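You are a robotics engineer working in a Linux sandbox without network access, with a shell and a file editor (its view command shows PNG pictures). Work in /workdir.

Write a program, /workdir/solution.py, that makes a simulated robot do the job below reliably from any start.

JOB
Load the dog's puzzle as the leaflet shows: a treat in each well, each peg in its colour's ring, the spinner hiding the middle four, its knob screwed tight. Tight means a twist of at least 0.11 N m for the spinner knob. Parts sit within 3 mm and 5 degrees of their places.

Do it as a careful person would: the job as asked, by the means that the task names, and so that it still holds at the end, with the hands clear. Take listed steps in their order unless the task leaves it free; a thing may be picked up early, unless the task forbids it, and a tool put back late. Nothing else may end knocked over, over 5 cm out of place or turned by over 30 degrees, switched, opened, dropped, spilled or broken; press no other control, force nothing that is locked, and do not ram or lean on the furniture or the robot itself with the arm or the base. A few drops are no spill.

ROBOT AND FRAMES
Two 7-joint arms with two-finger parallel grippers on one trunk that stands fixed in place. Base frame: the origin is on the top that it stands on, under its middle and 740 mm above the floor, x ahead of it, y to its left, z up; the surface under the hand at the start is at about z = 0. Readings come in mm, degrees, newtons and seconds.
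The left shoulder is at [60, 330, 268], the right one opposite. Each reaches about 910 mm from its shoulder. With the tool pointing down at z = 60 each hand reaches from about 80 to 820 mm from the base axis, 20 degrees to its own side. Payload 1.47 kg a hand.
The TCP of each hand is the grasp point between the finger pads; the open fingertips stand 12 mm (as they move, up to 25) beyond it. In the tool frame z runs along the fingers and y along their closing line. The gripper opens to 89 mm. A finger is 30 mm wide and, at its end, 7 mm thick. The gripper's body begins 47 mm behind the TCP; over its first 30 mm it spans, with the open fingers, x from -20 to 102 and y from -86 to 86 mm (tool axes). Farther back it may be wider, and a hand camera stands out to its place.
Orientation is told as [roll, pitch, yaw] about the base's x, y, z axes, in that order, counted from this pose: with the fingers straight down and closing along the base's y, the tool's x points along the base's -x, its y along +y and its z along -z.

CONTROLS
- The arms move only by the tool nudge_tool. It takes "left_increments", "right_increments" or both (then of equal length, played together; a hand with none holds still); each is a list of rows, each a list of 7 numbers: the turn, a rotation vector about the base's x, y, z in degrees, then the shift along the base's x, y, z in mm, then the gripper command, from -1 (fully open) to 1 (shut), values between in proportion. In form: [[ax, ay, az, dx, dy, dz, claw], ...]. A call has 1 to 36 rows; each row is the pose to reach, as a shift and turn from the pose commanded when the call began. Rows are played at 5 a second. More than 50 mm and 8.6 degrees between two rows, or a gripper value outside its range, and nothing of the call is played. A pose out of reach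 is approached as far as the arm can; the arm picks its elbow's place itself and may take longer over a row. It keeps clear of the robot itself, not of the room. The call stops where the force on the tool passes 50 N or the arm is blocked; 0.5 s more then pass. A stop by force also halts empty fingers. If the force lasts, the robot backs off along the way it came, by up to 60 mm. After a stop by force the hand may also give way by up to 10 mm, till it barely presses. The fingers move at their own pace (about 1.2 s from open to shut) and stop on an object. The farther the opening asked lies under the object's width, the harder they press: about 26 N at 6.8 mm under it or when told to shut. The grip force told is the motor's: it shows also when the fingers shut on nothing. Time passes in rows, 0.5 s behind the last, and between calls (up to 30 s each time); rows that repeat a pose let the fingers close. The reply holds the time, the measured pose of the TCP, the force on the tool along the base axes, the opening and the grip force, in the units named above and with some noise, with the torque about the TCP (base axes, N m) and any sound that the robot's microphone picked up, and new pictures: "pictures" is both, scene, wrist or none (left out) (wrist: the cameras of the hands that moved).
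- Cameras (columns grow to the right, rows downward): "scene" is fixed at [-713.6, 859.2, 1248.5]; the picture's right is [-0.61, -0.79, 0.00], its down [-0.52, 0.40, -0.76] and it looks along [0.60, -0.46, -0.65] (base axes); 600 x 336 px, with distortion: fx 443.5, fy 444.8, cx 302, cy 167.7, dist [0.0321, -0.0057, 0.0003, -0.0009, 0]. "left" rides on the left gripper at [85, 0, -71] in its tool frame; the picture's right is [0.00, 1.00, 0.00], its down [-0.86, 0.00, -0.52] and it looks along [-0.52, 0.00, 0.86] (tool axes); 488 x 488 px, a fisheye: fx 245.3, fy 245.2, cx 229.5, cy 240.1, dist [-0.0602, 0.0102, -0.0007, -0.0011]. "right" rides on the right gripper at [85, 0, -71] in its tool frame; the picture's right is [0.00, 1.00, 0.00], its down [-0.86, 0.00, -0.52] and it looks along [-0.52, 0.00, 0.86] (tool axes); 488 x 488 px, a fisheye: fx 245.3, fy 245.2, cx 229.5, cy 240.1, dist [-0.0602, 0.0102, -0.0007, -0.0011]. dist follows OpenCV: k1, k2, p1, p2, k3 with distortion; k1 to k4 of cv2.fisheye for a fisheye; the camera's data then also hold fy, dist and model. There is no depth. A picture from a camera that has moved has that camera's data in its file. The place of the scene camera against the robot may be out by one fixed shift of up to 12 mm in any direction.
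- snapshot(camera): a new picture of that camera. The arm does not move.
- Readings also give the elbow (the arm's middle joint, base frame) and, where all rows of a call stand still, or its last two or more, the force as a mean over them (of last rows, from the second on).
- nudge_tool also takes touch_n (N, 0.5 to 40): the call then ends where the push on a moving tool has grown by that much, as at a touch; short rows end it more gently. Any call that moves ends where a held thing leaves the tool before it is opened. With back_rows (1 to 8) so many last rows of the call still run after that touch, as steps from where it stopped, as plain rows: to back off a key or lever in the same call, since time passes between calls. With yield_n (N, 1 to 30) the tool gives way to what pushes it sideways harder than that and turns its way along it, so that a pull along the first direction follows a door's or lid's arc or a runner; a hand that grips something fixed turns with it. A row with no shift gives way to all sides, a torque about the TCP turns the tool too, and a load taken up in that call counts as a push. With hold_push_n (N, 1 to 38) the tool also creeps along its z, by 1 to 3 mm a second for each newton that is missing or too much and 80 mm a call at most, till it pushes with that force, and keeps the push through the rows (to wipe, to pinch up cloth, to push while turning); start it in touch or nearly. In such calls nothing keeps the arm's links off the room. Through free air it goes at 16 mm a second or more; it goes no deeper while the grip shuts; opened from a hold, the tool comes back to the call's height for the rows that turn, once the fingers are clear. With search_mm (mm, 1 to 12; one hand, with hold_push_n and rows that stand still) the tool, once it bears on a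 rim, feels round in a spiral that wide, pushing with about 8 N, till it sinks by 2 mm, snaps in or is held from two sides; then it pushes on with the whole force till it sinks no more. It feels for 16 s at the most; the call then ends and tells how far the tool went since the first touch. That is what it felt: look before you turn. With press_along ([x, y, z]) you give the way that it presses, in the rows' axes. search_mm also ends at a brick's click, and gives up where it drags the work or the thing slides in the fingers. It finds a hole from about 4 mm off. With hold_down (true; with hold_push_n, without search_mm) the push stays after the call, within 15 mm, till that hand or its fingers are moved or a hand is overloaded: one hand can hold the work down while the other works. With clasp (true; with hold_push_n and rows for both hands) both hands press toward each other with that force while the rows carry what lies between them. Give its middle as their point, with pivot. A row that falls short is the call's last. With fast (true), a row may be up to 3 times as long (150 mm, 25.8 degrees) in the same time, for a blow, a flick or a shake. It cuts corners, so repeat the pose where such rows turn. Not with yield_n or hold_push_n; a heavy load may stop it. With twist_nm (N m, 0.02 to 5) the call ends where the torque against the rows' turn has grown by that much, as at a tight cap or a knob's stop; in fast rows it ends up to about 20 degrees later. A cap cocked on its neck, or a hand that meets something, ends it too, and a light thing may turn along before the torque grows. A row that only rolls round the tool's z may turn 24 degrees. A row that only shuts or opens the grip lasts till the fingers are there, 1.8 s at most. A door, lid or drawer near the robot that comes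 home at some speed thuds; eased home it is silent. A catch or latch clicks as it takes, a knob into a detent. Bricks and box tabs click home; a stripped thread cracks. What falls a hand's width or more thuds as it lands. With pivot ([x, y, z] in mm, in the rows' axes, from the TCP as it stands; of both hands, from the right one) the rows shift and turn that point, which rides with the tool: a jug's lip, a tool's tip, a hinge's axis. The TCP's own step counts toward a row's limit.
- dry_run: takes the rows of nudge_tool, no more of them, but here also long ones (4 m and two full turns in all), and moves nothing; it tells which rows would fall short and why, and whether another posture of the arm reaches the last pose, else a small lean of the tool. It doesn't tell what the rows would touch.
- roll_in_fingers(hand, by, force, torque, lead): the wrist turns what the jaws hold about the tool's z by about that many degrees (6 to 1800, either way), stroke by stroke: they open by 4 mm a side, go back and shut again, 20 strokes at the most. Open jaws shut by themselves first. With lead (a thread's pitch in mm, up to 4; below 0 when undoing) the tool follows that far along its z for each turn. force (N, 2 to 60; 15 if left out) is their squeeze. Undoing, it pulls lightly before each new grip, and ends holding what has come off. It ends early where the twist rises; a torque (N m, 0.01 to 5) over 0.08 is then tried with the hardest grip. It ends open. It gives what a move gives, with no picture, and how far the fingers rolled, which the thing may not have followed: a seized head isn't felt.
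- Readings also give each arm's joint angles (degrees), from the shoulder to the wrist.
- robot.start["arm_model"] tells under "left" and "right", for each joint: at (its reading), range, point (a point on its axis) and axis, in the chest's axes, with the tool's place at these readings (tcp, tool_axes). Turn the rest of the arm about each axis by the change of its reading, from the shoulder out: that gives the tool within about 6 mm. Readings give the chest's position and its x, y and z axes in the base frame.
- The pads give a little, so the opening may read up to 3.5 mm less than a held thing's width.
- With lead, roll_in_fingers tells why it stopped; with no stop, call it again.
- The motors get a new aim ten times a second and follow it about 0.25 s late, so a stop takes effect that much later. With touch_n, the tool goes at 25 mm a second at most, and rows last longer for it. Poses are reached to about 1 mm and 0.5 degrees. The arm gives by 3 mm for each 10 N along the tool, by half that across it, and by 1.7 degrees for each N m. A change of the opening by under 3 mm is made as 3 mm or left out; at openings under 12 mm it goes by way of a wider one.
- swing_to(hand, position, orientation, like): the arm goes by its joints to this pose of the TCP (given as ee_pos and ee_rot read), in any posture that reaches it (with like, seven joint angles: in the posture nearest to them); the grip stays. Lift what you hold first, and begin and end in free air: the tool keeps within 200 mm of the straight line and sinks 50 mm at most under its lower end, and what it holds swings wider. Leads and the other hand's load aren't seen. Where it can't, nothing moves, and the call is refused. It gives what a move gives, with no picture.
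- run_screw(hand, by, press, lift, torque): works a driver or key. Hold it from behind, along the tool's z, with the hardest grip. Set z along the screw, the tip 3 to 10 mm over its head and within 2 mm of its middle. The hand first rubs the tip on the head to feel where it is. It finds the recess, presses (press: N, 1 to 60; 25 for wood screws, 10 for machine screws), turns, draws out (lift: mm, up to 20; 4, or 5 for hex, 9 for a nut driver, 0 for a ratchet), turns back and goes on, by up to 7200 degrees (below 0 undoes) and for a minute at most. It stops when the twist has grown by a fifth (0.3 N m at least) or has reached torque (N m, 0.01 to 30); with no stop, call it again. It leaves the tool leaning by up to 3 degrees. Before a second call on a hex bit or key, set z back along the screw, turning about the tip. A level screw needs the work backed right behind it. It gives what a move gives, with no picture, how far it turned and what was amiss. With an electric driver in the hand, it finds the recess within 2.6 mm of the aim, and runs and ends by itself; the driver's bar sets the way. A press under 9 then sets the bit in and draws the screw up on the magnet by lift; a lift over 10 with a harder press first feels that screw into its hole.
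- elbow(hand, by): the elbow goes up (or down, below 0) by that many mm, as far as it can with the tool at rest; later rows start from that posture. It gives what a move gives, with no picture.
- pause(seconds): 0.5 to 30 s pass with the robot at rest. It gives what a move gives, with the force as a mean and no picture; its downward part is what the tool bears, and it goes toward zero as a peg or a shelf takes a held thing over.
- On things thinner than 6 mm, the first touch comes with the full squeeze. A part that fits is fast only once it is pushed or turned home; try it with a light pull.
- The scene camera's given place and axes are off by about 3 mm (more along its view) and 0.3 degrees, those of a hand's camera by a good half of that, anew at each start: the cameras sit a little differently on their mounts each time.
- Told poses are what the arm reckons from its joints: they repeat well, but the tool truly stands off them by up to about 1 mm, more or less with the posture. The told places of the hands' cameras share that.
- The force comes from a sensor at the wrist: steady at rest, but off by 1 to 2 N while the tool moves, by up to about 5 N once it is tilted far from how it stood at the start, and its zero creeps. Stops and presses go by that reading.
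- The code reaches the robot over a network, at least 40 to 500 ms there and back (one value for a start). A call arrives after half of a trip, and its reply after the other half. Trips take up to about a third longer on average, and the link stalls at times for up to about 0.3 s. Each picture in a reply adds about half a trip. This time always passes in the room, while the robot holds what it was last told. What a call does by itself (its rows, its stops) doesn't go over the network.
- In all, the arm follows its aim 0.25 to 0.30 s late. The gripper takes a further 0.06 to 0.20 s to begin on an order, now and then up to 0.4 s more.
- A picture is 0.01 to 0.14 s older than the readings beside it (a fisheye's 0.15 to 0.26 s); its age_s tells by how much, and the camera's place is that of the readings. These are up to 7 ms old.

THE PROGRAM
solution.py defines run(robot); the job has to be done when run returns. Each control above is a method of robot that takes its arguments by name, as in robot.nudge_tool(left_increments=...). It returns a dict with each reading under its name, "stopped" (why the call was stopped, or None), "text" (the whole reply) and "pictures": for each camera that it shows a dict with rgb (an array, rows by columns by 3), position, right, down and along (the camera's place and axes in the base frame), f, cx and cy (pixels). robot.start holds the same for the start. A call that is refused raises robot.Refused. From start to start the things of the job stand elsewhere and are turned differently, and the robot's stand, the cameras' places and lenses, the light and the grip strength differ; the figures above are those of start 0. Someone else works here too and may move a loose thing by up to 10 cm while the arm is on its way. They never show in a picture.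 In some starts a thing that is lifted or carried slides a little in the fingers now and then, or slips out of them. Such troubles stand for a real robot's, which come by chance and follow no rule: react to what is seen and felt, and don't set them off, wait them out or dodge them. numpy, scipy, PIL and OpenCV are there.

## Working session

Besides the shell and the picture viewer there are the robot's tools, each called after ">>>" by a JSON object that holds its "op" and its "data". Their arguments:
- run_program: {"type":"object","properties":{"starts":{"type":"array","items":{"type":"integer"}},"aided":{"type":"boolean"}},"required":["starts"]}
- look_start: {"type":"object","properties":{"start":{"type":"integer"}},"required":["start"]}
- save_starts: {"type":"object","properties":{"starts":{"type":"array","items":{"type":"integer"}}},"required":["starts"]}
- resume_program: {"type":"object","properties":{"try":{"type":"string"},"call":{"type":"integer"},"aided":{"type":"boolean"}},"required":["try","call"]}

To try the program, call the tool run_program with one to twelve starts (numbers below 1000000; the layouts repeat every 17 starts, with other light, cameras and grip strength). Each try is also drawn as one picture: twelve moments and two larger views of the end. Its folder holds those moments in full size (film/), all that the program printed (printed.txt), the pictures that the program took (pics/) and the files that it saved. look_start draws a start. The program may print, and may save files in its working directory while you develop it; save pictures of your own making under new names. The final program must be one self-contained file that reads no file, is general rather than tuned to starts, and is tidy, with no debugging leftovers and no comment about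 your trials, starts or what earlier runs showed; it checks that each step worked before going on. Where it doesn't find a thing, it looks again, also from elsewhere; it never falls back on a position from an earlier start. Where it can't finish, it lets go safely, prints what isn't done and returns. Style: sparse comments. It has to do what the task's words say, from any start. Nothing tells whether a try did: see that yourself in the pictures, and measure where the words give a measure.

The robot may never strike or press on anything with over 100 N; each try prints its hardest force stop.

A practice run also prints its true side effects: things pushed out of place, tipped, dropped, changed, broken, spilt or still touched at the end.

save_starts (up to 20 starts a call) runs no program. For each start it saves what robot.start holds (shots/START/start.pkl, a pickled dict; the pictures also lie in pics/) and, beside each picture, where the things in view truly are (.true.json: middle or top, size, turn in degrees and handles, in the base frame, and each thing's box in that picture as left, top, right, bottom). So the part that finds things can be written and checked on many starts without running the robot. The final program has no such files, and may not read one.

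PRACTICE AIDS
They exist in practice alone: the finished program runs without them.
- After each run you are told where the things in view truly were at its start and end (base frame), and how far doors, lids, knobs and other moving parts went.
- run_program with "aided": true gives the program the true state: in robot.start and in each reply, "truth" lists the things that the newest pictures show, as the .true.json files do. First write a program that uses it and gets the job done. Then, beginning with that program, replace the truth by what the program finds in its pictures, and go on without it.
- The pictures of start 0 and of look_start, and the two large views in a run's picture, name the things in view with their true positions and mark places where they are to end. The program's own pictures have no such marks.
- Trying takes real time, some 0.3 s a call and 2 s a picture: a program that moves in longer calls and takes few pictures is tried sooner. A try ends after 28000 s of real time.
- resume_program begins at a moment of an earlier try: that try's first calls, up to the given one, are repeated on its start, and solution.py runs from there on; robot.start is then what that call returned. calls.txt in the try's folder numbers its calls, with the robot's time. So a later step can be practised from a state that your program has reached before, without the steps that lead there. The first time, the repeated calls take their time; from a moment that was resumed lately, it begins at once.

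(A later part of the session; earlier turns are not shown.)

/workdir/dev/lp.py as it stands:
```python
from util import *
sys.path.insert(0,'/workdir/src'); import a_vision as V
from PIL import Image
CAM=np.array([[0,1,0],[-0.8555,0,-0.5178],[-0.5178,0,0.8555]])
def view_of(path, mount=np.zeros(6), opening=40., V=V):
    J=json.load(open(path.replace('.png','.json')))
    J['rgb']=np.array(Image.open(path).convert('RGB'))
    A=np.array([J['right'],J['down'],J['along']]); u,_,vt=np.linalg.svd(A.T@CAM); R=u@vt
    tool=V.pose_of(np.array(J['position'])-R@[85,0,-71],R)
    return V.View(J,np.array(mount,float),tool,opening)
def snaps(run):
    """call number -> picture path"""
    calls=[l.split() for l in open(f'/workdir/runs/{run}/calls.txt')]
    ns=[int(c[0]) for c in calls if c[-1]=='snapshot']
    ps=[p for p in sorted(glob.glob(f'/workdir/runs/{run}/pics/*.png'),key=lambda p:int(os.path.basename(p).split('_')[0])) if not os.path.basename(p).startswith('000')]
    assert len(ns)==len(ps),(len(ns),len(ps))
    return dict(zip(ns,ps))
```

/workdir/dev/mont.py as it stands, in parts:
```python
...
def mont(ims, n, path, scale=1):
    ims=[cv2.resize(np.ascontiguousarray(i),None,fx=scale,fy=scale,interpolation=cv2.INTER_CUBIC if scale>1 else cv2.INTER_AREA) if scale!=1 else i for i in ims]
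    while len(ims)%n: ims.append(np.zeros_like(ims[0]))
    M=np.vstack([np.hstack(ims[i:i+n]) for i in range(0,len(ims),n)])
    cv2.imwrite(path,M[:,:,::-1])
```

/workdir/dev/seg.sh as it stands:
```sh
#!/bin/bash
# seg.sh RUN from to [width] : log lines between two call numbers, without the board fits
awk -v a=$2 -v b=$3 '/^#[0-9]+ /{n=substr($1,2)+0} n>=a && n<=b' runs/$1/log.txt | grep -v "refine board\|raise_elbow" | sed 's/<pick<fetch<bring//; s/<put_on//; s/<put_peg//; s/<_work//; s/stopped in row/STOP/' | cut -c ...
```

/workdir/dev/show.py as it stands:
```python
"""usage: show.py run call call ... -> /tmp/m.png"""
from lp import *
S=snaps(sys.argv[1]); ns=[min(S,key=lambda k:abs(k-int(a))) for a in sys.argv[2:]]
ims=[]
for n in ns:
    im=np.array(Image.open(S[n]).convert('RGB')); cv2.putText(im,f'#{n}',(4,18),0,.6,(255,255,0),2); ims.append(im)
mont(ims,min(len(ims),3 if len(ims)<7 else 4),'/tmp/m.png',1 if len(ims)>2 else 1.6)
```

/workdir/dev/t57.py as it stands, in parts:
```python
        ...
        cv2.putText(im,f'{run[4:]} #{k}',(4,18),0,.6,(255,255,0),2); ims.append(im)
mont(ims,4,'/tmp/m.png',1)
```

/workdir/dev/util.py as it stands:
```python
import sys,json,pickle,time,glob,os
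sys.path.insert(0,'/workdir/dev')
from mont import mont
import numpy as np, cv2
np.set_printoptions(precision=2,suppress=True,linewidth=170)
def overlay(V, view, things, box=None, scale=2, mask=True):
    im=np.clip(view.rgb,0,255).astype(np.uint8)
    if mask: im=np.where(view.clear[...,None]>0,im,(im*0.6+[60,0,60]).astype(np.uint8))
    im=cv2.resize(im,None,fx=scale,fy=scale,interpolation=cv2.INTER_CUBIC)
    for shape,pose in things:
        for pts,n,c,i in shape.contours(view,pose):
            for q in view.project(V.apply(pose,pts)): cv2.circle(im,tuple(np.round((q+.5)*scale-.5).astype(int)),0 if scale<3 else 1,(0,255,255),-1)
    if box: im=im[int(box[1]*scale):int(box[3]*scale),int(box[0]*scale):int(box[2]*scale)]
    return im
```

```bash
cd /workdir; grep -n "flat_treat\|centre_treat\|lower<put_treat" runs/033_start63/log.txt | cut -c1-175 | head -60; cd dev; cat > lastpics.py <<'E'
from lp import *
ims=[]
for r in sys.argv[1:]:
    ps=sorted(glob.glob(f'/workdir/runs/{r}/pics/*.png'),key=lambda p:int(os.path.basename(p).split('_')[0]))
    im=np.array(Image.open(ps[-1]).convert('RGB'))[:380].copy(); cv2.putText(im,r,(4,18),0,.6,(255,255,0),2); ims.append(im)
mont(ims,4,'/tmp/m.png',0.85)
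E
python3 lastpics.py $(cd ../runs; ls -d 033_*)
```

```text
56:#47 t87.7 l lower<put_treat {'touch_n': 2} p[322.2, 2.0, 60.6] r[0.1, 0.0, -10.6] F[-0.1, -0.1, 0.0] T0.01 w24.4/28.0 J3=-38.9 
61:   fit flat_treat board [322.18   2.29   7.  ] yaw 0.0 lean 0.0 d[-0.4   0.17 -0.  ] m1.00
95:#79 t127.9 l lower<put_treat {'touch_n': 2} p[259.2, 3.3, 63.5] r[-0.1, -6.8, -149.0] F[0.0, 0.0, 0.1] T0.01 w24.4/27.4 J3=23.6 
100:   fit flat_treat board [259.75  -0.68   7.  ] yaw 0.0 lean 0.0 d[ 2.94 -2.53 -0.  ] m1.00
101:#85 t137.0 l travel<approach<reach_in<centre_treat<put_treat  p[255.3, -5.3, 145.0] r[-0.2, 45.1, -139.3] F[0.0, -0.1, -0.1] T0.03 w0.0/16.1 J3=45.7 
102:#86 t138.7 l move<reach_in<centre_treat<put_treat  p[254.9, -5.5, 75.6] r[-0.3, 45.2, -139.3] F[0.0, 0.3, 0.3] T-0.01 w0.0/16.3 J3=41.8 
103:#87 t142.3 l move<centre_treat<put_treat {'touch_n': 2} p[254.8, -4.7, 50.9] r[-0.3, 45.1, -139.4] F[0.0, -0.2, 0.8] T0.04 w0.0/16.3 J3=40.0 stopped in row 14 (left hand):
104:#88 t145.5 l centre_treat<put_treat {'hold_push_n': 3, 'press_along': [0, 0, -1]} p[252.5, -3.0, 51.0] r[0.6, 45.1, -138.3] F[0.8, -1.0, 2.7] T0.05 w0.0/21.9 J3=40.0 
105:#89 t147.2 l move<rise<centre_treat<put_treat  p[251.9, -1.8, 143.7] r[-0.3, 45.0, -139.1] F[0.1, -0.1, -0.1] T0.03 w0.0/16.0 J3=44.2 
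108:   fit flat_treat board [257.12   1.06   7.  ] yaw 0.0 lean 0.0 d[ 0.28 -0.54 -0.  ] m1.00
130:#108 t177.1 l lower<put_treat {'touch_n': 2} p[320.4, 64.2, 62.6] r[-0.1, -7.4, 55.1] F[0.1, 0.1, -0.1] T0.02 w24.4/27.7 J3=-5.3 
135:   fit flat_treat board [322.14  68.03   7.  ] yaw 0.0 lean 0.0 d[-0.4   0.34 -0.  ] m1.00
157:#128 t208.4 l lower<put_treat {'touch_n': 2} p[258.7, 64.9, 63.5] r[-0.1, -7.9, 127.2] F[-0.2, 0.0, 0.2] T0.02 w24.0/27.6 J3=7.7 
162:   fit flat_treat board [257.48  69.     7.  ] yaw -0.0 lean 0.0 d[ 0.89  1.25 -0.  ] m1.00
258:#197 t474.0 l lower<put_treat {'touch_n': 2} p[341.9, -73.7, 63.5] r[0.0, -11.0, -95.4] F[-0.6, -0.2, 0.1] T0.02 w24.0/27.9 J3=50.7 
263:   fit flat_treat board [341.57 -78.84   7.  ] yaw 0.0 lean 0.0 d[ 0.28 -0.15 -0.  ] m1.00
286:#218 t508.7 l lower<put_treat {'touch_n': 2} p[242.6, -74.3, 63.8] r[0.0, -17.1, -136.6] F[-0.1, -0.3, 0.1] T-0.01 w24.0/27.7 J3=39.3 
291:   fit flat_treat board [238.86 -80.35   7.  ] yaw 0.0 lean 0.0 d[ 1.49 -2.   -0.  ] m1.00
293:#225 t518.2 l travel<approach<reach_in<centre_treat<put_treat  p[237.0, -86.8, 145.0] r[0.0, 45.0, -106.3] F[-0.2, 0.0, -0.1] T-0.01 w0.0/22.8 J3=34.8 
294:#226 t520.0 l move<reach_in<centre_treat<put_treat  p[237.0, -86.3, 76.0] r[-0.1, 45.1, -106.4] F[0.0, 0.1, 0.1] T0.02 w0.0/22.8 J3=33.6 
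295:#227 t523.9 l move<centre_treat<put_treat {'touch_n': 2} p[237.4, -87.1, 51.1] r[-0.1, 45.0, -106.4] F[-0.2, 0.0, 0.8] T0.02 w0.0/21.9 J3=32.4 stopped in row 15 (left hand
296:#228 t526.8 l centre_treat<put_treat {'hold_push_n': 3, 'press_along': [0, 0, -1]} p[235.9, -85.3, 50.9] r[0.0, 45.0, -106.3] F[0.6, -1.0, 2.6] T0.02 w0.0/21.9 J3=32.4 
297:#229 t528.4 l move<rise<centre_treat<put_treat  p[235.6, -83.6, 143.7] r[-0.2, 44.9, -106.4] F[-0.3, 0.1, -0.3] T-0.01 w0.0/22.7 J3=33.5 
300:   fit flat_treat board [237.23 -78.16   7.  ] yaw -0.0 lean 0.0 d[-0.17  0.09 -0.  ] m1.00
322:#248 t557.8 l lower<put_treat {'touch_n': 2} p[341.8, 140.0, 64.3] r[-0.1, -17.9, 87.0] F[-0.2, -0.1, 0.0] T0.02 w24.4/27.7 J3=3.4 
327:   fit flat_treat board [343.85 148.34   7.  ] yaw -0.0 lean 0.0 d[ 2.38  0.69 -0.  ] m1.00
328:#254 t567.2 l travel<approach<reach_in<centre_treat<put_treat  p[348.4, 153.2, 145.3] r[0.3, 44.8, 47.5] F[-0.2, -0.1, 0.1] T-0.02 w0.0/22.6 J3=-39.0 
329:#255 t568.9 l move<reach_in<centre_treat<put_treat  p[347.7, 152.8, 75.1] r[0.3, 44.9, 47.5] F[-0.2, -0.1, 0.1] T-0.03 w0.0/22.9 J3=-36.3 
330:#256 t572.6 l move<centre_treat<put_treat {'touch_n': 2} p[347.9, 153.6, 51.3] r[-0.3, 44.9, 47.0] F[0.0, -0.2, 0.8] T-0.04 w0.0/22.6 J3=-34.6 stopped in row 14 (left hand
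331:#257 t575.4 l centre_treat<put_treat {'hold_push_n': 3, 'press_along': [0, 0, -1]} p[347.0, 153.5, 51.2] r[0.2, 44.7, 47.4] F[0.4, 0.7, 2.8] T-0.03 w0.0/21.5 J3=-34.6 
332:#258 t577.2 l move<rise<centre_treat<put_treat  p[345.8, 153.1, 144.0] r[-0.2, 45.0, 47.2] F[-0.2, 0.0, 0.0] T-0.03 w0.0/23.6 J3=-36.1 
335:   fit flat_treat board [343.08 148.09   7.  ] yaw 0.0 lean 0.0 d[ 1.2   0.44 -0.  ] m1.00
357:#277 t607.0 l lower<put_treat {'touch_n': 2} p[243.8, 143.0, 64.6] r[-0.1, -18.8, 144.3] F[-0.1, -0.3, -0.1] T0.0 w24.0/28.6 J3=19.7 
362:   fit flat_treat board [238.86 149.63   7.  ] yaw -0.0 lean 0.0 d[ 1.42  1.72 -0.  ] m1.00
363:#283 t618.1 l travel<approach<reach_in<centre_treat<put_treat  p[235.6, 144.2, 145.1] r[-0.2, 44.9, -125.3] F[0.1, -0.2, 0.0] T0.04 w0.0/18.5 J3=74.8 
364:#284 t619.8 l move<reach_in<centre_treat<put_treat  p[235.0, 144.5, 75.3] r[-0.2, 44.9, -125.2] F[0.0, -0.1, 0.4] T0.02 w0.0/18.1 J3=91.9 
365:#285 t623.4 l move<centre_treat<put_treat {'touch_n': 2} p[234.9, 144.7, 51.4] r[-0.2, 44.8, -125.3] F[-0.1, -0.3, 0.5] T0.02 w0.0/18.2 J3=99.0 stopped in row 14 (left han
366:#286 t626.2 l centre_treat<put_treat {'hold_push_n': 3, 'press_along': [0, 0, -1]} p[234.0, 142.2, 51.3] r[0.0, 44.8, -125.2] F[1.1, -0.7, 3.3] T0.03 w0.0/21.9 J3=99.3 
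367:#287 t628.1 l move<rise<centre_treat<put_treat  p[233.0, 142.5, 144.8] r[0.3, 44.9, -125.1] F[-0.7, -0.3, 0.1] T-0.01 w0.0/18.0 J3=74.9 
371:   fit flat_treat board [238.01 146.39   7.  ] yaw 0.0 lean 0.0 d[ 0.06 -1.32 -0.  ] m1.00
```

View /tmp/m.png

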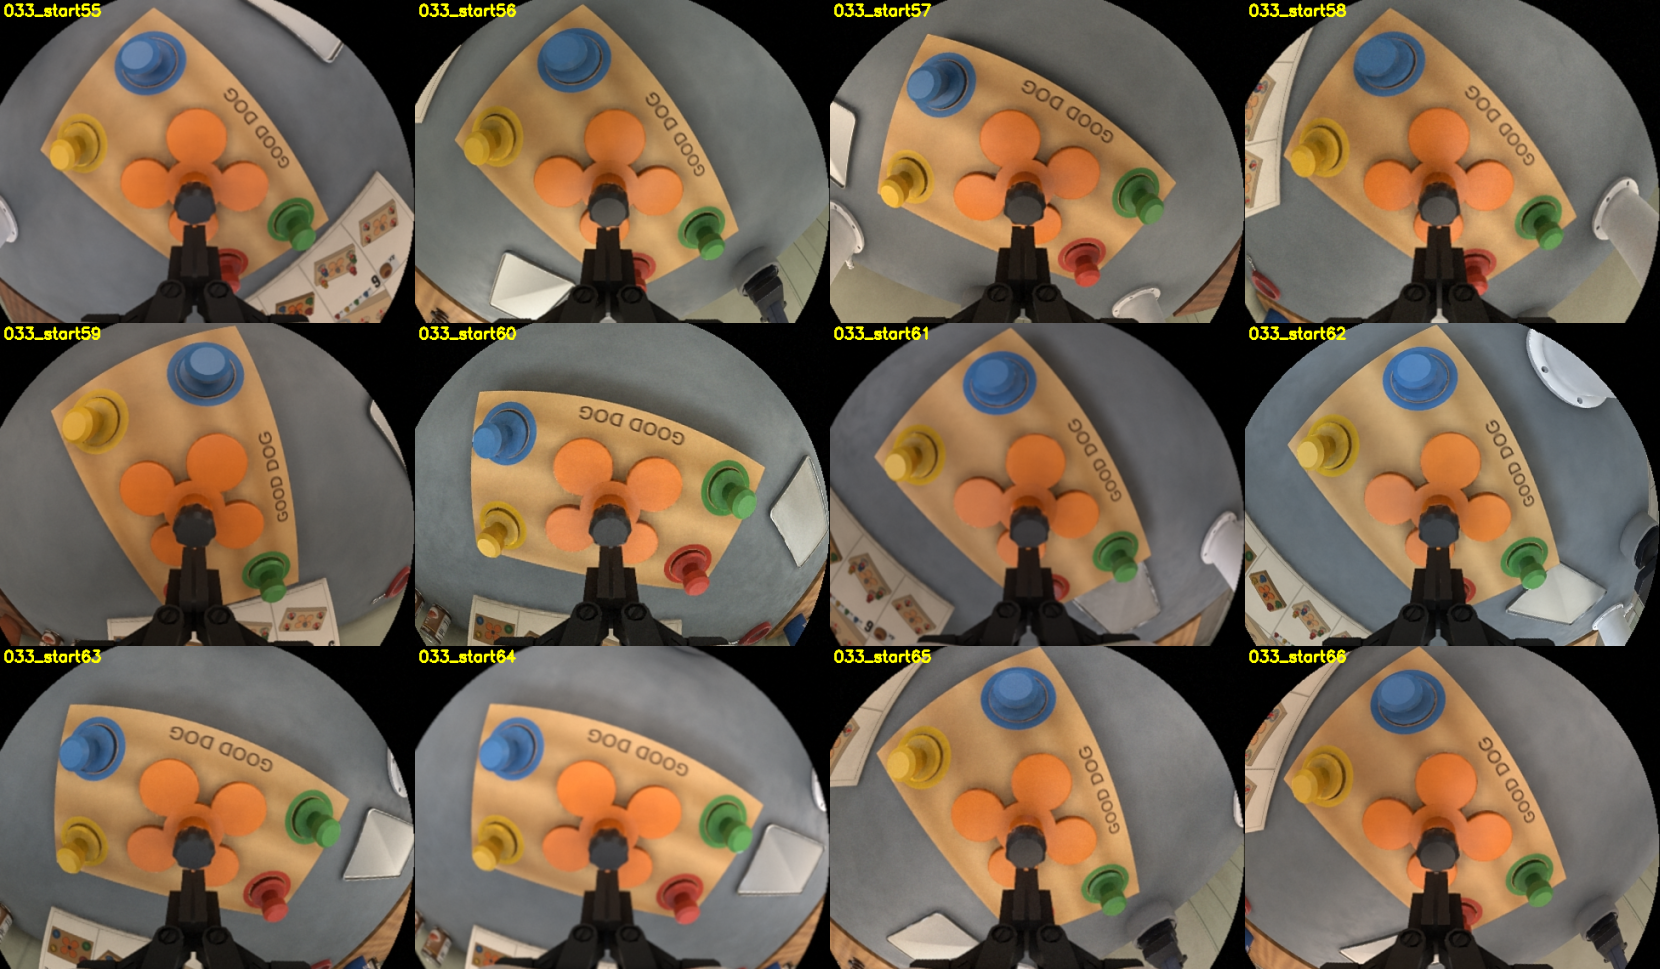

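```bash
cd /workdir; cat bdrop.sh; cat src/x_drop.py
```

```text
#!/bin/bash
# usage: bdrop.sh 'python settings'
cd /workdir
( cat src/a_vision.py src/b_arm.py src/c_task.py; echo; echo "SEED=0; SKIP_TREATS=ONLY_TREATS=False; $1"; cat src/x_drop.py src/z_debug.py ) > solution.py
python3 -c "import ast;ast.parse(open('solution.py').read())"


# ---- practice harness: the program itself lets parts go, to exercise the recovery
import random as _rnd
_PLAN = PLAN
_grasps0, _align0, _ex0, _work0 = Puzzle.grasps, Puzzle.align, Puzzle.examine, Puzzle.work
def _next(self, kind):
    return _PLAN[0][1] if _PLAN and _PLAN[0][0] == ('peg' if kind in COLOURS else kind) else None
def _grasps(self, kind, pose, target):
    opts = _grasps0(self, kind, pose, target)
    if (_next(self, kind) or '').startswith('side') and lean_of(pose) < 6:
        opts = [(p + self.crowding(s2, 45, pose[:2, 3]), a, s2) for p, a, s in opts for s2 in [self.grasp_stance(kind, pose, s[3], 30)]]
    return sorted(opts, key=lambda o: o[0])
def _align(self, spot, z):
    mode = _next(self, self.load)
    if mode is None or mode == 'none':
        if mode: _PLAN.pop(0)
        return _align0(self, spot, z)
    _PLAN.pop(0)
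    a = self.arm; how, where = mode.split('-')
    for _ in range(999):
        loc = np.array([_rnd.uniform(-230, 230), _rnd.uniform(-170, 170)])
        if where == 'pit': loc = np.array(spot, float)
        xy = self.site(loc)[:2]
        ob = on_board(self.board, xy, -15); off = not on_board(self.board, xy, 16)
        far = all(apart(xy, c[:2]) > c[2] + 50 for c in self.columns())
        if where == 'pit' or far and 300 < apart(xy, a.base) < 560 and 150 < xy[0] < 470 and \
                {'board': ob and min(apart(loc, w) for w in WELLS) > 33, 'table': off and not on_board(self.board, xy, 60), 'wall': off and on_board(self.board, xy, 19),
                 'any': True}[where]: break
    _off = np.array([_rnd.uniform(-5, 5), _rnd.uniform(-5, 5), 0])
    floor = 36 if where in ('board', 'pit') else 0
    tilt = -55 if how in ('side', 'tilt') else a.stance()[4]
    def st(roll):
        yaw = a.yaw_for(xy, roll); R = tool_pose([0, 0, 0, yaw, tilt]); P = R @ self.held
        mid = apply(P, [0, 0, 8]); low = SHAPES[self.load].levels(P)[0]; mid = mid + (where == 'pit') * _off
        return np.r_[xy - mid[:2], (floor + 4 - low) if how == 'side' else 140, yaw, tilt]
    ss = [st(r) for r in range(20, 341, 20)]
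    s = self.approach([(self.strain(a, s) + self.crowding(s, 45, None, floor > 0) + _rnd.random() * 5, a, s) for s in ss])
    a.move(s, 5, touch_n=4)
    w = a.asked_opening; a.grip(50); a.rise(); a.grip(0)
    print(f'Retrying: HARNESS let {self.load} go, {mode} at {xy.round()}')
    self.check_grip()
def _examine(self, xy):
    _ex0(self, xy)
    name = {'treat': 'treat', 'knob': 'knob', 'spinner': 'clover'}.get(self.kind, 'peg')
    tr = next((R['truth'] for _, _, R in self.robot.log[::-1] if isinstance(R, dict) and 'truth' in R), [])
    tr = tr['things'] if isinstance(tr, dict) else tr
    odd = [(t['centre'], t['tilt']) for t in tr if name in t['name'] and 'tin' not in t['name'] and (t['tilt'] % 180 > 3 or t['centre'][2] not in (12, 16)) and apart(t['centre'], xy) < 220]
    s = self.stray; odd = str(odd).replace('.0', '')
    print(f"Retrying: EXAMINED {self.kind} stray", None if s is None else (apply(s, [0, 0, SHAPES[self.kind].height / 2]).round(1), round(lean_of(s))), 'truth', odd)
Puzzle.grasps, Puzzle.align, Puzzle.examine = _grasps, _align, _examine
_fw0 = find_in_well
def find_in_well(views, well, others):
    p = _fw0(views, well, others)
    tr = next((R['truth'] for _, _, R in _Rec.me.log[::-1] if isinstance(R, dict) and 'truth' in R), [])
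    tr = tr['things'] if isinstance(tr, dict) else tr
    t = [((t['centre'][:2] - well).round().tolist(), t['tilt']) for t in tr if t['name'] == 'dog treat' and apart(t['centre'], well) < 20]
    if t or p is not None: print('Retrying: WEDGED', None if p is None else round(lean_of(p)), t)
    return p
def _work(self):
    _rnd.seed(int(abs(self.robot.start['left_ee_pos'][0]) * 10) + SEED)
    if SKIP_TREATS: self.put_treat = lambda well: None
    if ONLY_TREATS: self.put_on = self.put_knob = self.square_spinner = self.put_peg = lambda *a: None
    return _work0(self)
Puzzle.work = _work
```

```bash
cd /workdir; ./bdrop.sh "SEED=3; PLAN=[('treat','tilt-pit'),('treat','tilt-pit'),('treat','drop-board'),('spinner','drop-any'),('knob','drop-any'),('treat','none'),('peg','drop-pit'),('peg','tilt-pit'),('peg','drop-any'),('peg','drop-pit')]; SEARCH_GRID=SEARCH_GRID[:9]; TRIES=6"
```

```text
(no output)
```

>>> {"op": "run_program", "data": {"starts": [5,9,13], "aided": true}}

```text
start 5: the program ran to its end; ended at 1362 s after 692 calls; force stops 0; side effects: none; picture: runs/034_start5/film.png
truly, at the start (base frame, mm): dog puzzle board middle [331.0, 81.0, 39.0], turned -5.0 degrees; dog treat middle [216.0, 467.0, 12.0], turned -77.0 degrees; dog treat middle [225.0, 412.0, 12.0], turned -77.0 degrees; dog treat middle [241.0, 356.0, 12.0], turned -77.0 degrees; dog treat middle [251.0, 298.0, 12.0], turned -77.0 degrees; dog treat middle [273.0, 478.0, 12.0], turned -77.0 degrees; dog treat middle [282.0, 423.0, 12.0], turned -77.0 degrees; dog treat middle [297.0, 370.0, 12.0], turned -77.0 degrees; dog treat middle [308.0, 313.0, 12.0], turned -77.0 degrees; puzzle peg middle [399.0, -355.0, 26.0], turned 53.0 degrees; puzzle peg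 middle [425.0, -123.0, 26.0], turned 133.0 degrees; puzzle peg middle [338.0, -100.0, 26.0], turned -146.0 degrees; puzzle peg middle [313.0, -298.0, 26.0], turned -120.0 degrees; clover spinner middle [472.0, 392.0, 14.0], turned 132.0 degrees; spinner knob middle [527.0, -155.0, 10.0], turned 127.0 degrees; treat tin middle [262.0, 389.0, 5.0], turned -77.0 degrees
truly, at the end (base frame, mm): dog puzzle board middle [331.0, 81.0, 39.0], turned -5.0 degrees; dog treat middle [448.0, 123.0, 16.0], turned 104.0 degrees; dog treat middle [222.0, 141.0, 16.0], turned -128.0 degrees; puzzle peg middle [222.0, 142.0, 52.0], turned -111.0 degrees; puzzle peg middle [448.0, 123.0, 52.0], turned 152.0 degrees; puzzle peg middle [214.0, 38.0, 52.0], turned 29.0 degrees; puzzle peg middle [439.0, 19.0, 52.0], turned -73.0 degrees; clover spinner middle [331.0, 80.0, 50.0], turned -5.0 degrees; spinner knob middle [331.0, 81.0, 75.0], turned -30.0 degrees; treat tin middle [262.0, 389.0, 5.0], turned -77.0 degrees; can of pet food middle [705.0, -505.0, 55.0], turned -115.0 degrees
#29 HARNESS let treat go, tilt-pit at [361.  46.]
#36 WEDGED 0 [([-4.0, -1.0], 0)]
#36 EXAMINED treat stray None truth []
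#63 HARNESS let treat go, tilt-pit at [296.  51.]
#70 WEDGED 34 [([-3.0, 2.0], 36)]
#85 WEDGED 34 [([-3.0, 2.0], 36)]
#99 WEDGED 0 [([-2.0, 2.0], 0)]
#99 EXAMINED treat stray None truth []
#141 HARNESS let treat go, drop-board at [400. 153.]
#148 EXAMINED treat stray None truth [([400, 152, 44], 0)]
#178 not where it was
#186 EXAMINED treat stray None truth []
#226 HARNESS let spinner go, drop-any at [259.  90.]
#233 EXAMINED spinner stray (array([259.3,  90.2,  49.5]), 0) truth [([259, 90, 50], 0)]
#272 HARNESS let knob go, drop-any at [466. 227.]
#279 EXAMINED knob stray None truth [([466, 226, 10], 0)]
#427 HARNESS let blue go, drop-pit at [438.  20.]
#434 EXAMINED blue stray (array([439.4,  19.5,  54.5]), 22) truth [([425, -123, 26], 0), ([338, -100, 26], 0),
#457 EXAMINED blue stray None truth [([425, -123, 26], 0), ([338, -100, 26], 0), ([241, -78, 26], 0)]
#476 HARNESS let blue go, tilt-pit at [439.  20.]
#483 EXAMINED blue stray (array([439.6,  20.3,  56.6]), 46) truth [([425, -123, 26], 0), ([338, -100, 26], 0),
#507 EXAMINED blue stray None truth [([425, -123, 26], 0), ([338, -100, 26], 0), ([241, -81, 26], 0)]
#525 HARNESS let blue go, drop-any at [401. 222.]
#532 EXAMINED blue stray None truth [([395, 226, 26], 0)]
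#550 HARNESS let blue go, drop-pit at [439.  20.]
#557 EXAMINED blue stray (array([438.8,  20.6,  51.4]), 6) truth [([425, -123, 26], 0), ([338, -100, 26], 0), 
#584 EXAMINED blue stray None truth [([436, 243, 26], 0)]
#692 The puzzle is loaded.

start 9: the program ran to its end; ended at 1265 s after 650 calls; force stops 0; side effects: none; picture: runs/034_start9/film.png
truly, at the start (base frame, mm): dog puzzle board middle [333.0, -16.0, 39.0], turned -95.0 degrees; dog treat middle [317.0, 446.0, 12.0], turned -115.0 degrees; dog treat middle [290.0, 397.0, 12.0], turned -115.0 degrees; dog treat middle [270.0, 343.0, 12.0], turned -115.0 degrees; dog treat middle [241.0, 291.0, 12.0], turned -115.0 degrees; dog treat middle [369.0, 420.0, 12.0], turned -115.0 degrees; dog treat middle [343.0, 371.0, 12.0], turned -115.0 degrees; dog treat middle [322.0, 320.0, 12.0], turned -115.0 degrees; dog treat middle [295.0, 268.0, 12.0], turned -115.0 degrees; puzzle peg middle [422.0, -257.0, 26.0], turned -172.0 degrees; puzzle peg middle [252.0, -238.0, 26.0], turned 44.0 degrees; puzzle peg middle [320.0, -406.0, 26.0], turned -54.0 degrees; puzzle peg middle [504.0, -160.0, 26.0], turned -132.0 degrees; clover spinner middle [536.0, 376.0, 14.0], turned 177.0 degrees; spinner knob middle [528.0, -296.0, 10.0], turned 5.0 degrees; treat tin middle [306.0, 357.0, 5.0], turned -115.0 degrees
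truly, at the end (base frame, mm): dog puzzle board middle [333.0, -14.0, 39.0], turned -95.0 degrees; dog treat middle [290.0, 102.0, 16.0], turned -143.0 degrees; dog treat middle [374.0, -132.0, 16.0], turned 145.0 degrees; puzzle peg middle [395.0, 94.0, 52.0], turned -63.0 degrees; puzzle peg middle [375.0, -132.0, 52.0], turned 136.0 degrees; puzzle peg middle [291.0, 103.0, 52.0], turned 134.0 degrees; puzzle peg middle [271.0, -123.0, 52.0], turned 122.0 degrees; clover spinner middle [333.0, -15.0, 50.0], turned 175.0 degrees; spinner knob middle [333.0, -14.0, 75.0], turned -80.0 degrees; treat tin middle [306.0, 357.0, 5.0], turned -115.0 degrees; dog lead middle [695.0, 476.0, 11.0], turned -75.0 degrees; can of pet food middle [705.0, -555.0, 55.0], turned -115.0 degrees
#29 HARNESS let treat go, tilt-pit at [363. -51.]
#36 WEDGED 0 [([3.0, -2.0], 0)]
#36 EXAMINED treat stray None truth []
#63 HARNESS let treat go, tilt-pit at [298. -45.]
#70 WEDGED 49 [([2.0, 2.0], 52)]
#93 WEDGED 0 [([1.0, 3.0], 0)]
#93 EXAMINED treat stray None truth []
#124 HARNESS let treat go, drop-board at [409.  -1.]
#131 EXAMINED treat stray None truth [([409, -2, 44], 0)]
#192 HARNESS let spinner go, drop-any at [373. -82.]
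#199 EXAMINED spinner stray (array([374.5, -81.4,  49.7]), 0) truth [([374, -82, 50], 0)]
#237 HARNESS let knob go, drop-any at [196.  65.]
#244 EXAMINED knob stray None truth [([195, 66, 10], 0)]
#389 HARNESS let blue go, drop-pit at [ 272. -122.]
#397 EXAMINED blue stray (array([ 271.1, -117.8,   51.6]), 0) truth [([422, -257, 26], 0), ([252, -238, 26], 0
#403 not where it was
#411 EXAMINED blue stray (array([ 272.2, -121.9,   51.5]), 0) truth [([422, -257, 26], 0), ([252, -238, 26], 0
#435 EXAMINED blue stray None truth [([252, -238, 26], 0), ([160, -81, 26], 0)]
#456 HARNESS let blue go, tilt-pit at [ 271. -122.]
#465 EXAMINED blue stray None truth [([252, -238, 26], 0), ([213, -193, 26], 0)]
#487 HARNESS let blue go, drop-any at [ 197. -166.]
#495 EXAMINED blue stray None truth [([252, -238, 26], 0), ([189, -163, 26], 0)]
#517 HARNESS let blue go, drop-pit at [ 271. -122.]
#524 EXAMINED blue stray (array([ 270.6, -120.2,   51.5]), 7) truth [([422, -257, 26], 0), ([252, -238, 26], 0
#548 EXAMINED blue stray None truth [([252, -238, 26], 0), ([155, -79, 26], 0)]
#650 The puzzle is loaded.

start 13: the program ran to its end; ended at 1219 s after 597 calls; force stops 0; side effects: none; picture: runs/034_start13/film.png
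truly, at the start (base frame, mm): dog puzzle board middle [275.0, -14.0, 39.0], turned -93.0 degrees; dog treat middle [214.0, 414.0, 12.0], turned -81.0 degrees; dog treat middle [218.0, 359.0, 12.0], turned -81.0 degrees; dog treat middle [231.0, 302.0, 12.0], turned -81.0 degrees; dog treat middle [236.0, 243.0, 12.0], turned -81.0 degrees; dog treat middle [271.0, 421.0, 12.0], turned -81.0 degrees; dog treat middle [276.0, 366.0, 12.0], turned -81.0 degrees; dog treat middle [288.0, 312.0, 12.0], turned -81.0 degrees; dog treat middle [294.0, 254.0, 12.0], turned -81.0 degrees; puzzle peg middle [300.0, -352.0, 26.0], turned 140.0 degrees; puzzle peg middle [142.0, -223.0, 26.0], turned 21.0 degrees; puzzle peg middle [487.0, -87.0, 26.0], turned -72.0 degrees; puzzle peg middle [486.0, 10.0, 26.0], turned 176.0 degrees; clover spinner middle [493.0, 381.0, 14.0], turned 73.0 degrees; spinner knob middle [422.0, -243.0, 10.0], turned 24.0 degrees; leaflet middle [684.0, -26.0, 133.0], turned -92.0 degrees
truly, at the end (base frame, mm): dog puzzle board middle [274.0, -14.0, 39.0], turned -93.0 degrees; dog treat middle [217.0, -123.0, 16.0], turned -90.0 degrees; dog treat middle [229.0, 101.0, 16.0], turned -167.0 degrees; dog treat middle [334.0, 96.0, 16.0], turned 175.0 degrees; dog treat middle [320.0, -128.0, 16.0], turned 30.0 degrees; puzzle peg middle [300.0, -352.0, 26.0], turned 140.0 degrees; puzzle peg middle [142.0, -223.0, 26.0], turned 21.0 degrees; puzzle peg middle [493.0, -87.0, 26.0], turned -69.0 degrees; puzzle peg middle [456.0, -95.0, 26.0], turned 86.0 degrees; clover spinner middle [274.0, -13.0, 50.0], turned 87.0 degrees; spinner knob middle [274.0, -14.0, 75.0], turned -130.0 degrees; treat tin middle [254.0, 333.0, 5.0], turned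 -81.0 degrees; can of pet food middle [705.0, -505.0, 55.0], turned -115.0 degrees
#35 HARNESS let treat go, tilt-pit at [306. -48.]
#42 WEDGED 89 [([4.0, 7.0], 90)]
#54 WEDGED 44 [([3.0, -3.0], 48)]
#69 WEDGED 0 [([3.0, -3.0], 0)]
#69 EXAMINED treat stray None truth []
#97 HARNESS let treat go, tilt-pit at [240. -45.]
#104 WEDGED 53 [([2.0, 3.0], 58)]
#128 WEDGED 0 [([1.0, 3.0], 0)]
#128 EXAMINED treat stray None truth []
#163 HARNESS let treat go, drop-board at [354.  31.]
#170 EXAMINED treat stray None truth [([355, 31, 44], 0)]
#217 not where it was
#225 EXAMINED spinner stray None truth [([431, 395, 14], 0)]
#243 HARNESS let spinner go, drop-any at [ 262. -124.]
#250 EXAMINED spinner stray (array([ 263.4, -123.7,   49.6]), 0) truth [([263, -124, 50], 0)]
#289 HARNESS let knob go, drop-any at [403.  19.]
#296 EXAMINED knob stray None truth [([404, 20, 10], 0)]
#446 HARNESS let blue go, drop-pit at [ 216. -124.]
#453 EXAMINED blue stray (array([ 216.9, -122.1,   55. ]), 21) truth [([142, -223, 26], 0), ([216, -121, 54], 
#478 EXAMINED blue stray None truth [([300, -352, 26], 0), ([142, -223, 26], 0), ([321, -240, 26], 0)]
#497 HARNESS let blue go, tilt-pit at [ 216. -124.]
#504 EXAMINED blue stray (array([ 234.6, -133.5,   61.7]), 0) truth [([300, -352, 26], 0), ([142, -223, 26], 0
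#526 EXAMINED blue stray None truth [([300, -352, 26], 0), ([142, -223, 26], 0), ([321, -239, 26], 0)]
#544 HARNESS let blue go, drop-any at [373. -97.]
#551 EXAMINED blue stray (array([454.9, -97. ,  24.3]), 179) truth [([493, -87, 26], 0), ([455, -96, 26], 180)
#559 the fingers met something
#568 EXAMINED blue stray None truth [([493, -87, 26], 0), ([456, -95, 26], 180)]
#579 not where it was
#586 EXAMINED blue stray None truth [([493, -87, 26], 0), ([456, -95, 26], 180)]
#596 not where it was
#597 Not done: the blue peg, the green peg, the yellow peg, the red peg, the turn of the spinner
```

```bash
cd /workdir; dev/seg.sh 034_start13 544 580 150 | sed 's/<_examine//'; cd dev; python3 show.py 034_start13 547 549 551 557 564 566
```

```text
#544 t1095.1 r grip<_align<bring  p[373.2, -96.3, 140.0] r[0.0, 0.1, -143.2] F[-0.2, 0.1, -0.3] T-0.02 w0.0/22.9 J3=17.2 
Retrying: HARNESS let blue go, drop-any at [373. -97.]
Retrying: it is not in the fingers
#545 t1096.8 r grip<let_go<recover  p[373.2, -96.3, 140.0] r[0.0, 0.1, -143.2] F[-0.2, 0.2, -0.2] T-0.02 w14.1/0.0 J3=17.2 
#546 t1102.4 r travel<look_round<examine<recover  p[373.0, -96.1, 145.0] r[0.1, -0.1, -8.4] F[-0.1, 0.3, -0.2] T-0.02 w88.9/0.0 J3=6.8 
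#548 t1107.4 r travel<look_round<examine<recover  p[373.2, -96.0, 145.2] r[0.1, -0.3, -128.3] F[-0.1, -0.1, -0.1] T-0.03 w88.9/0.1 J3=16.1 
#550 t1112.5 r travel<look_round<examine<recover  p[373.3, -96.9, 145.2] r[-0.1, 0.0, 111.9] F[-0.1, 0.0, -0.2] T-0.02 w88.9/0.1 J3=25.8 
   stray blue from [455.61 -97.48  37.  ] mid [454.88 -97.    24.26] lean 179 low -1.4 m0.91
Retrying: EXAMINED blue stray (array([454.9, -97. ,  24.3]), 179) truth [([493, -87, 26], 0), ([455, -96, 26], 180)]
#552 t1121.4 r travel<park<use<approach<hover_over  p[319.8, -450.3, 259.9] r[0.2, -0.1, -44.5] F[-0.3, 0.3, -0.4] T-0.03 w54.0/0.1 J3=-39.5 
#554 t1126.1 l travel<approach<hover_over<pick<fetch  p[451.5, -96.7, 144.8] r[0.2, -19.8, -2.2] F[-0.1, 0.1, 1.0] T-0.04 w54.7/0.1 J3=19.6 
#556 t1127.5 l move  p[451.4, -97.0, 90.7] r[0.2, -19.9, -2.2] F[-0.4, 0.2, 1.0] T-0.05 w54.7/0.1 J3=17.0 
#557 t1129.6 l move {'touch_n': 6} p[451.6, -96.9, 57.5] r[0.1, -20.2, -2.2] F[-0.1, 0.0, 0.9] T-0.02 w54.7/0.1 J3=14.7 
   fit pick blue [457.37 -95.49  49.76] yaw -75.0 lean 179.4 d[2.23 1.41 0.  ] m0.58
#559 t1131.8 l pick<fetch<bring {'touch_n': 5} p[454.3, -94.2, 42.2] r[0.0, -20.2, -2.1] F[-0.2, 0.5, 0.5] T-0.06 w45.6/1.3 J3=13.6 STOP 8 (left hand)
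Retrying: the fingers met something
#560 t1133.7 l grip<let_go<recover  p[454.4, -93.8, 42.3] r[0.0, -20.2, -2.2] F[-0.3, 0.2, 0.6] T-0.04 w59.3/0.1 J3=13.6 
#561 t1135.4 l move<rise<let_go<recover  p[454.5, -93.9, 145.4] r[-0.1, -20.2, -2.1] F[-0.6, -0.1, 0.9] T-0.01 w59.3/0.1 J3=20.4 
#562 t1139.8 l travel<park<use<look_round<examine  p[319.4, 450.0, 260.0] r[-0.2, 0.0, 44.8] F[0.3, 0.1, 0.3] T-0.02 w59.3/0.0 J3=-17.1 
#563 t1143.4 r travel<look_round<examine<recover  p[453.8, -93.5, 144.4] r[0.3, 0.1, -28.8] F[0.0, 0.0, -0.1] T-0.02 w88.9/0.0 J3=-34.3 
#565 t1148.9 r travel<look_round<examine<recover  p[454.5, -94.6, 144.9] r[0.2, -0.1, -149.0] F[-0.2, 0.2, -0.3] T-0.02 w88.9/0.0 J3=-42.7 
#567 t1154.1 r travel<look_round<examine<recover  p[454.1, -94.1, 144.9] r[-0.1, 0.0, 91.1] F[-0.2, 0.1, -0.2] T-0.02 w88.9/0.1 J3=-51.5 
   stray blue from [455.29 -95.73  41.  ] mid [456.53 -96.14  25.01] lean 175 low -1.3 m0.68
Retrying: EXAMINED blue stray None truth [([493, -87, 26], 0), ([456, -95, 26], 180)]
#570 t1164.8 r travel<park<use<survey<find  p[320.1, -449.8, 259.9] r[0.2, -0.1, -44.9] F[-0.2, 0.2, -0.3] T-0.03 w88.9/0.1 J3=-46.2 
#571 t1166.5 l travel<survey<find<pick<fetch  p[330.1, 329.5, 260.2] r[0.1, 0.2, 19.9] F[0.1, 0.1, 0.4] T-0.01 w59.3/0.0 J3=-7.2 
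#573 t1168.8 l travel<park<use<survey<find  p[319.7, 450.2, 260.1] r[-0.1, 0.0, 44.8] F[-0.3, -0.2, 0.2] T-0.03 w59.3/0.0 J3=-17.4 
#574 t1170.5 r travel<survey<find<pick<fetch  p[330.2, -329.6, 260.1] r[-0.2, -0.2, -20.1] F[-0.2, 0.0, -0.1] T-0.03 w88.9/0.0 J3=-45.2 
#578 t1176.2 r travel<approach<hover_over<pick<fetch  p[463.6, -88.4, 145.0] r[0.1, -0.1, 0.9] F[-0.2, 0.1, -0.2] T-0.03 w54.0/0.0 J3=7.5 
Retrying: not where it was
#580 t1178.3 r grip<let_go<recover  p[463.6, -88.7, 145.0] r[0.1, -0.1, 0.9] F[-0.3, 0.2, -0.2] T-0.03 w66.9/0.1 J3=7.5 
```

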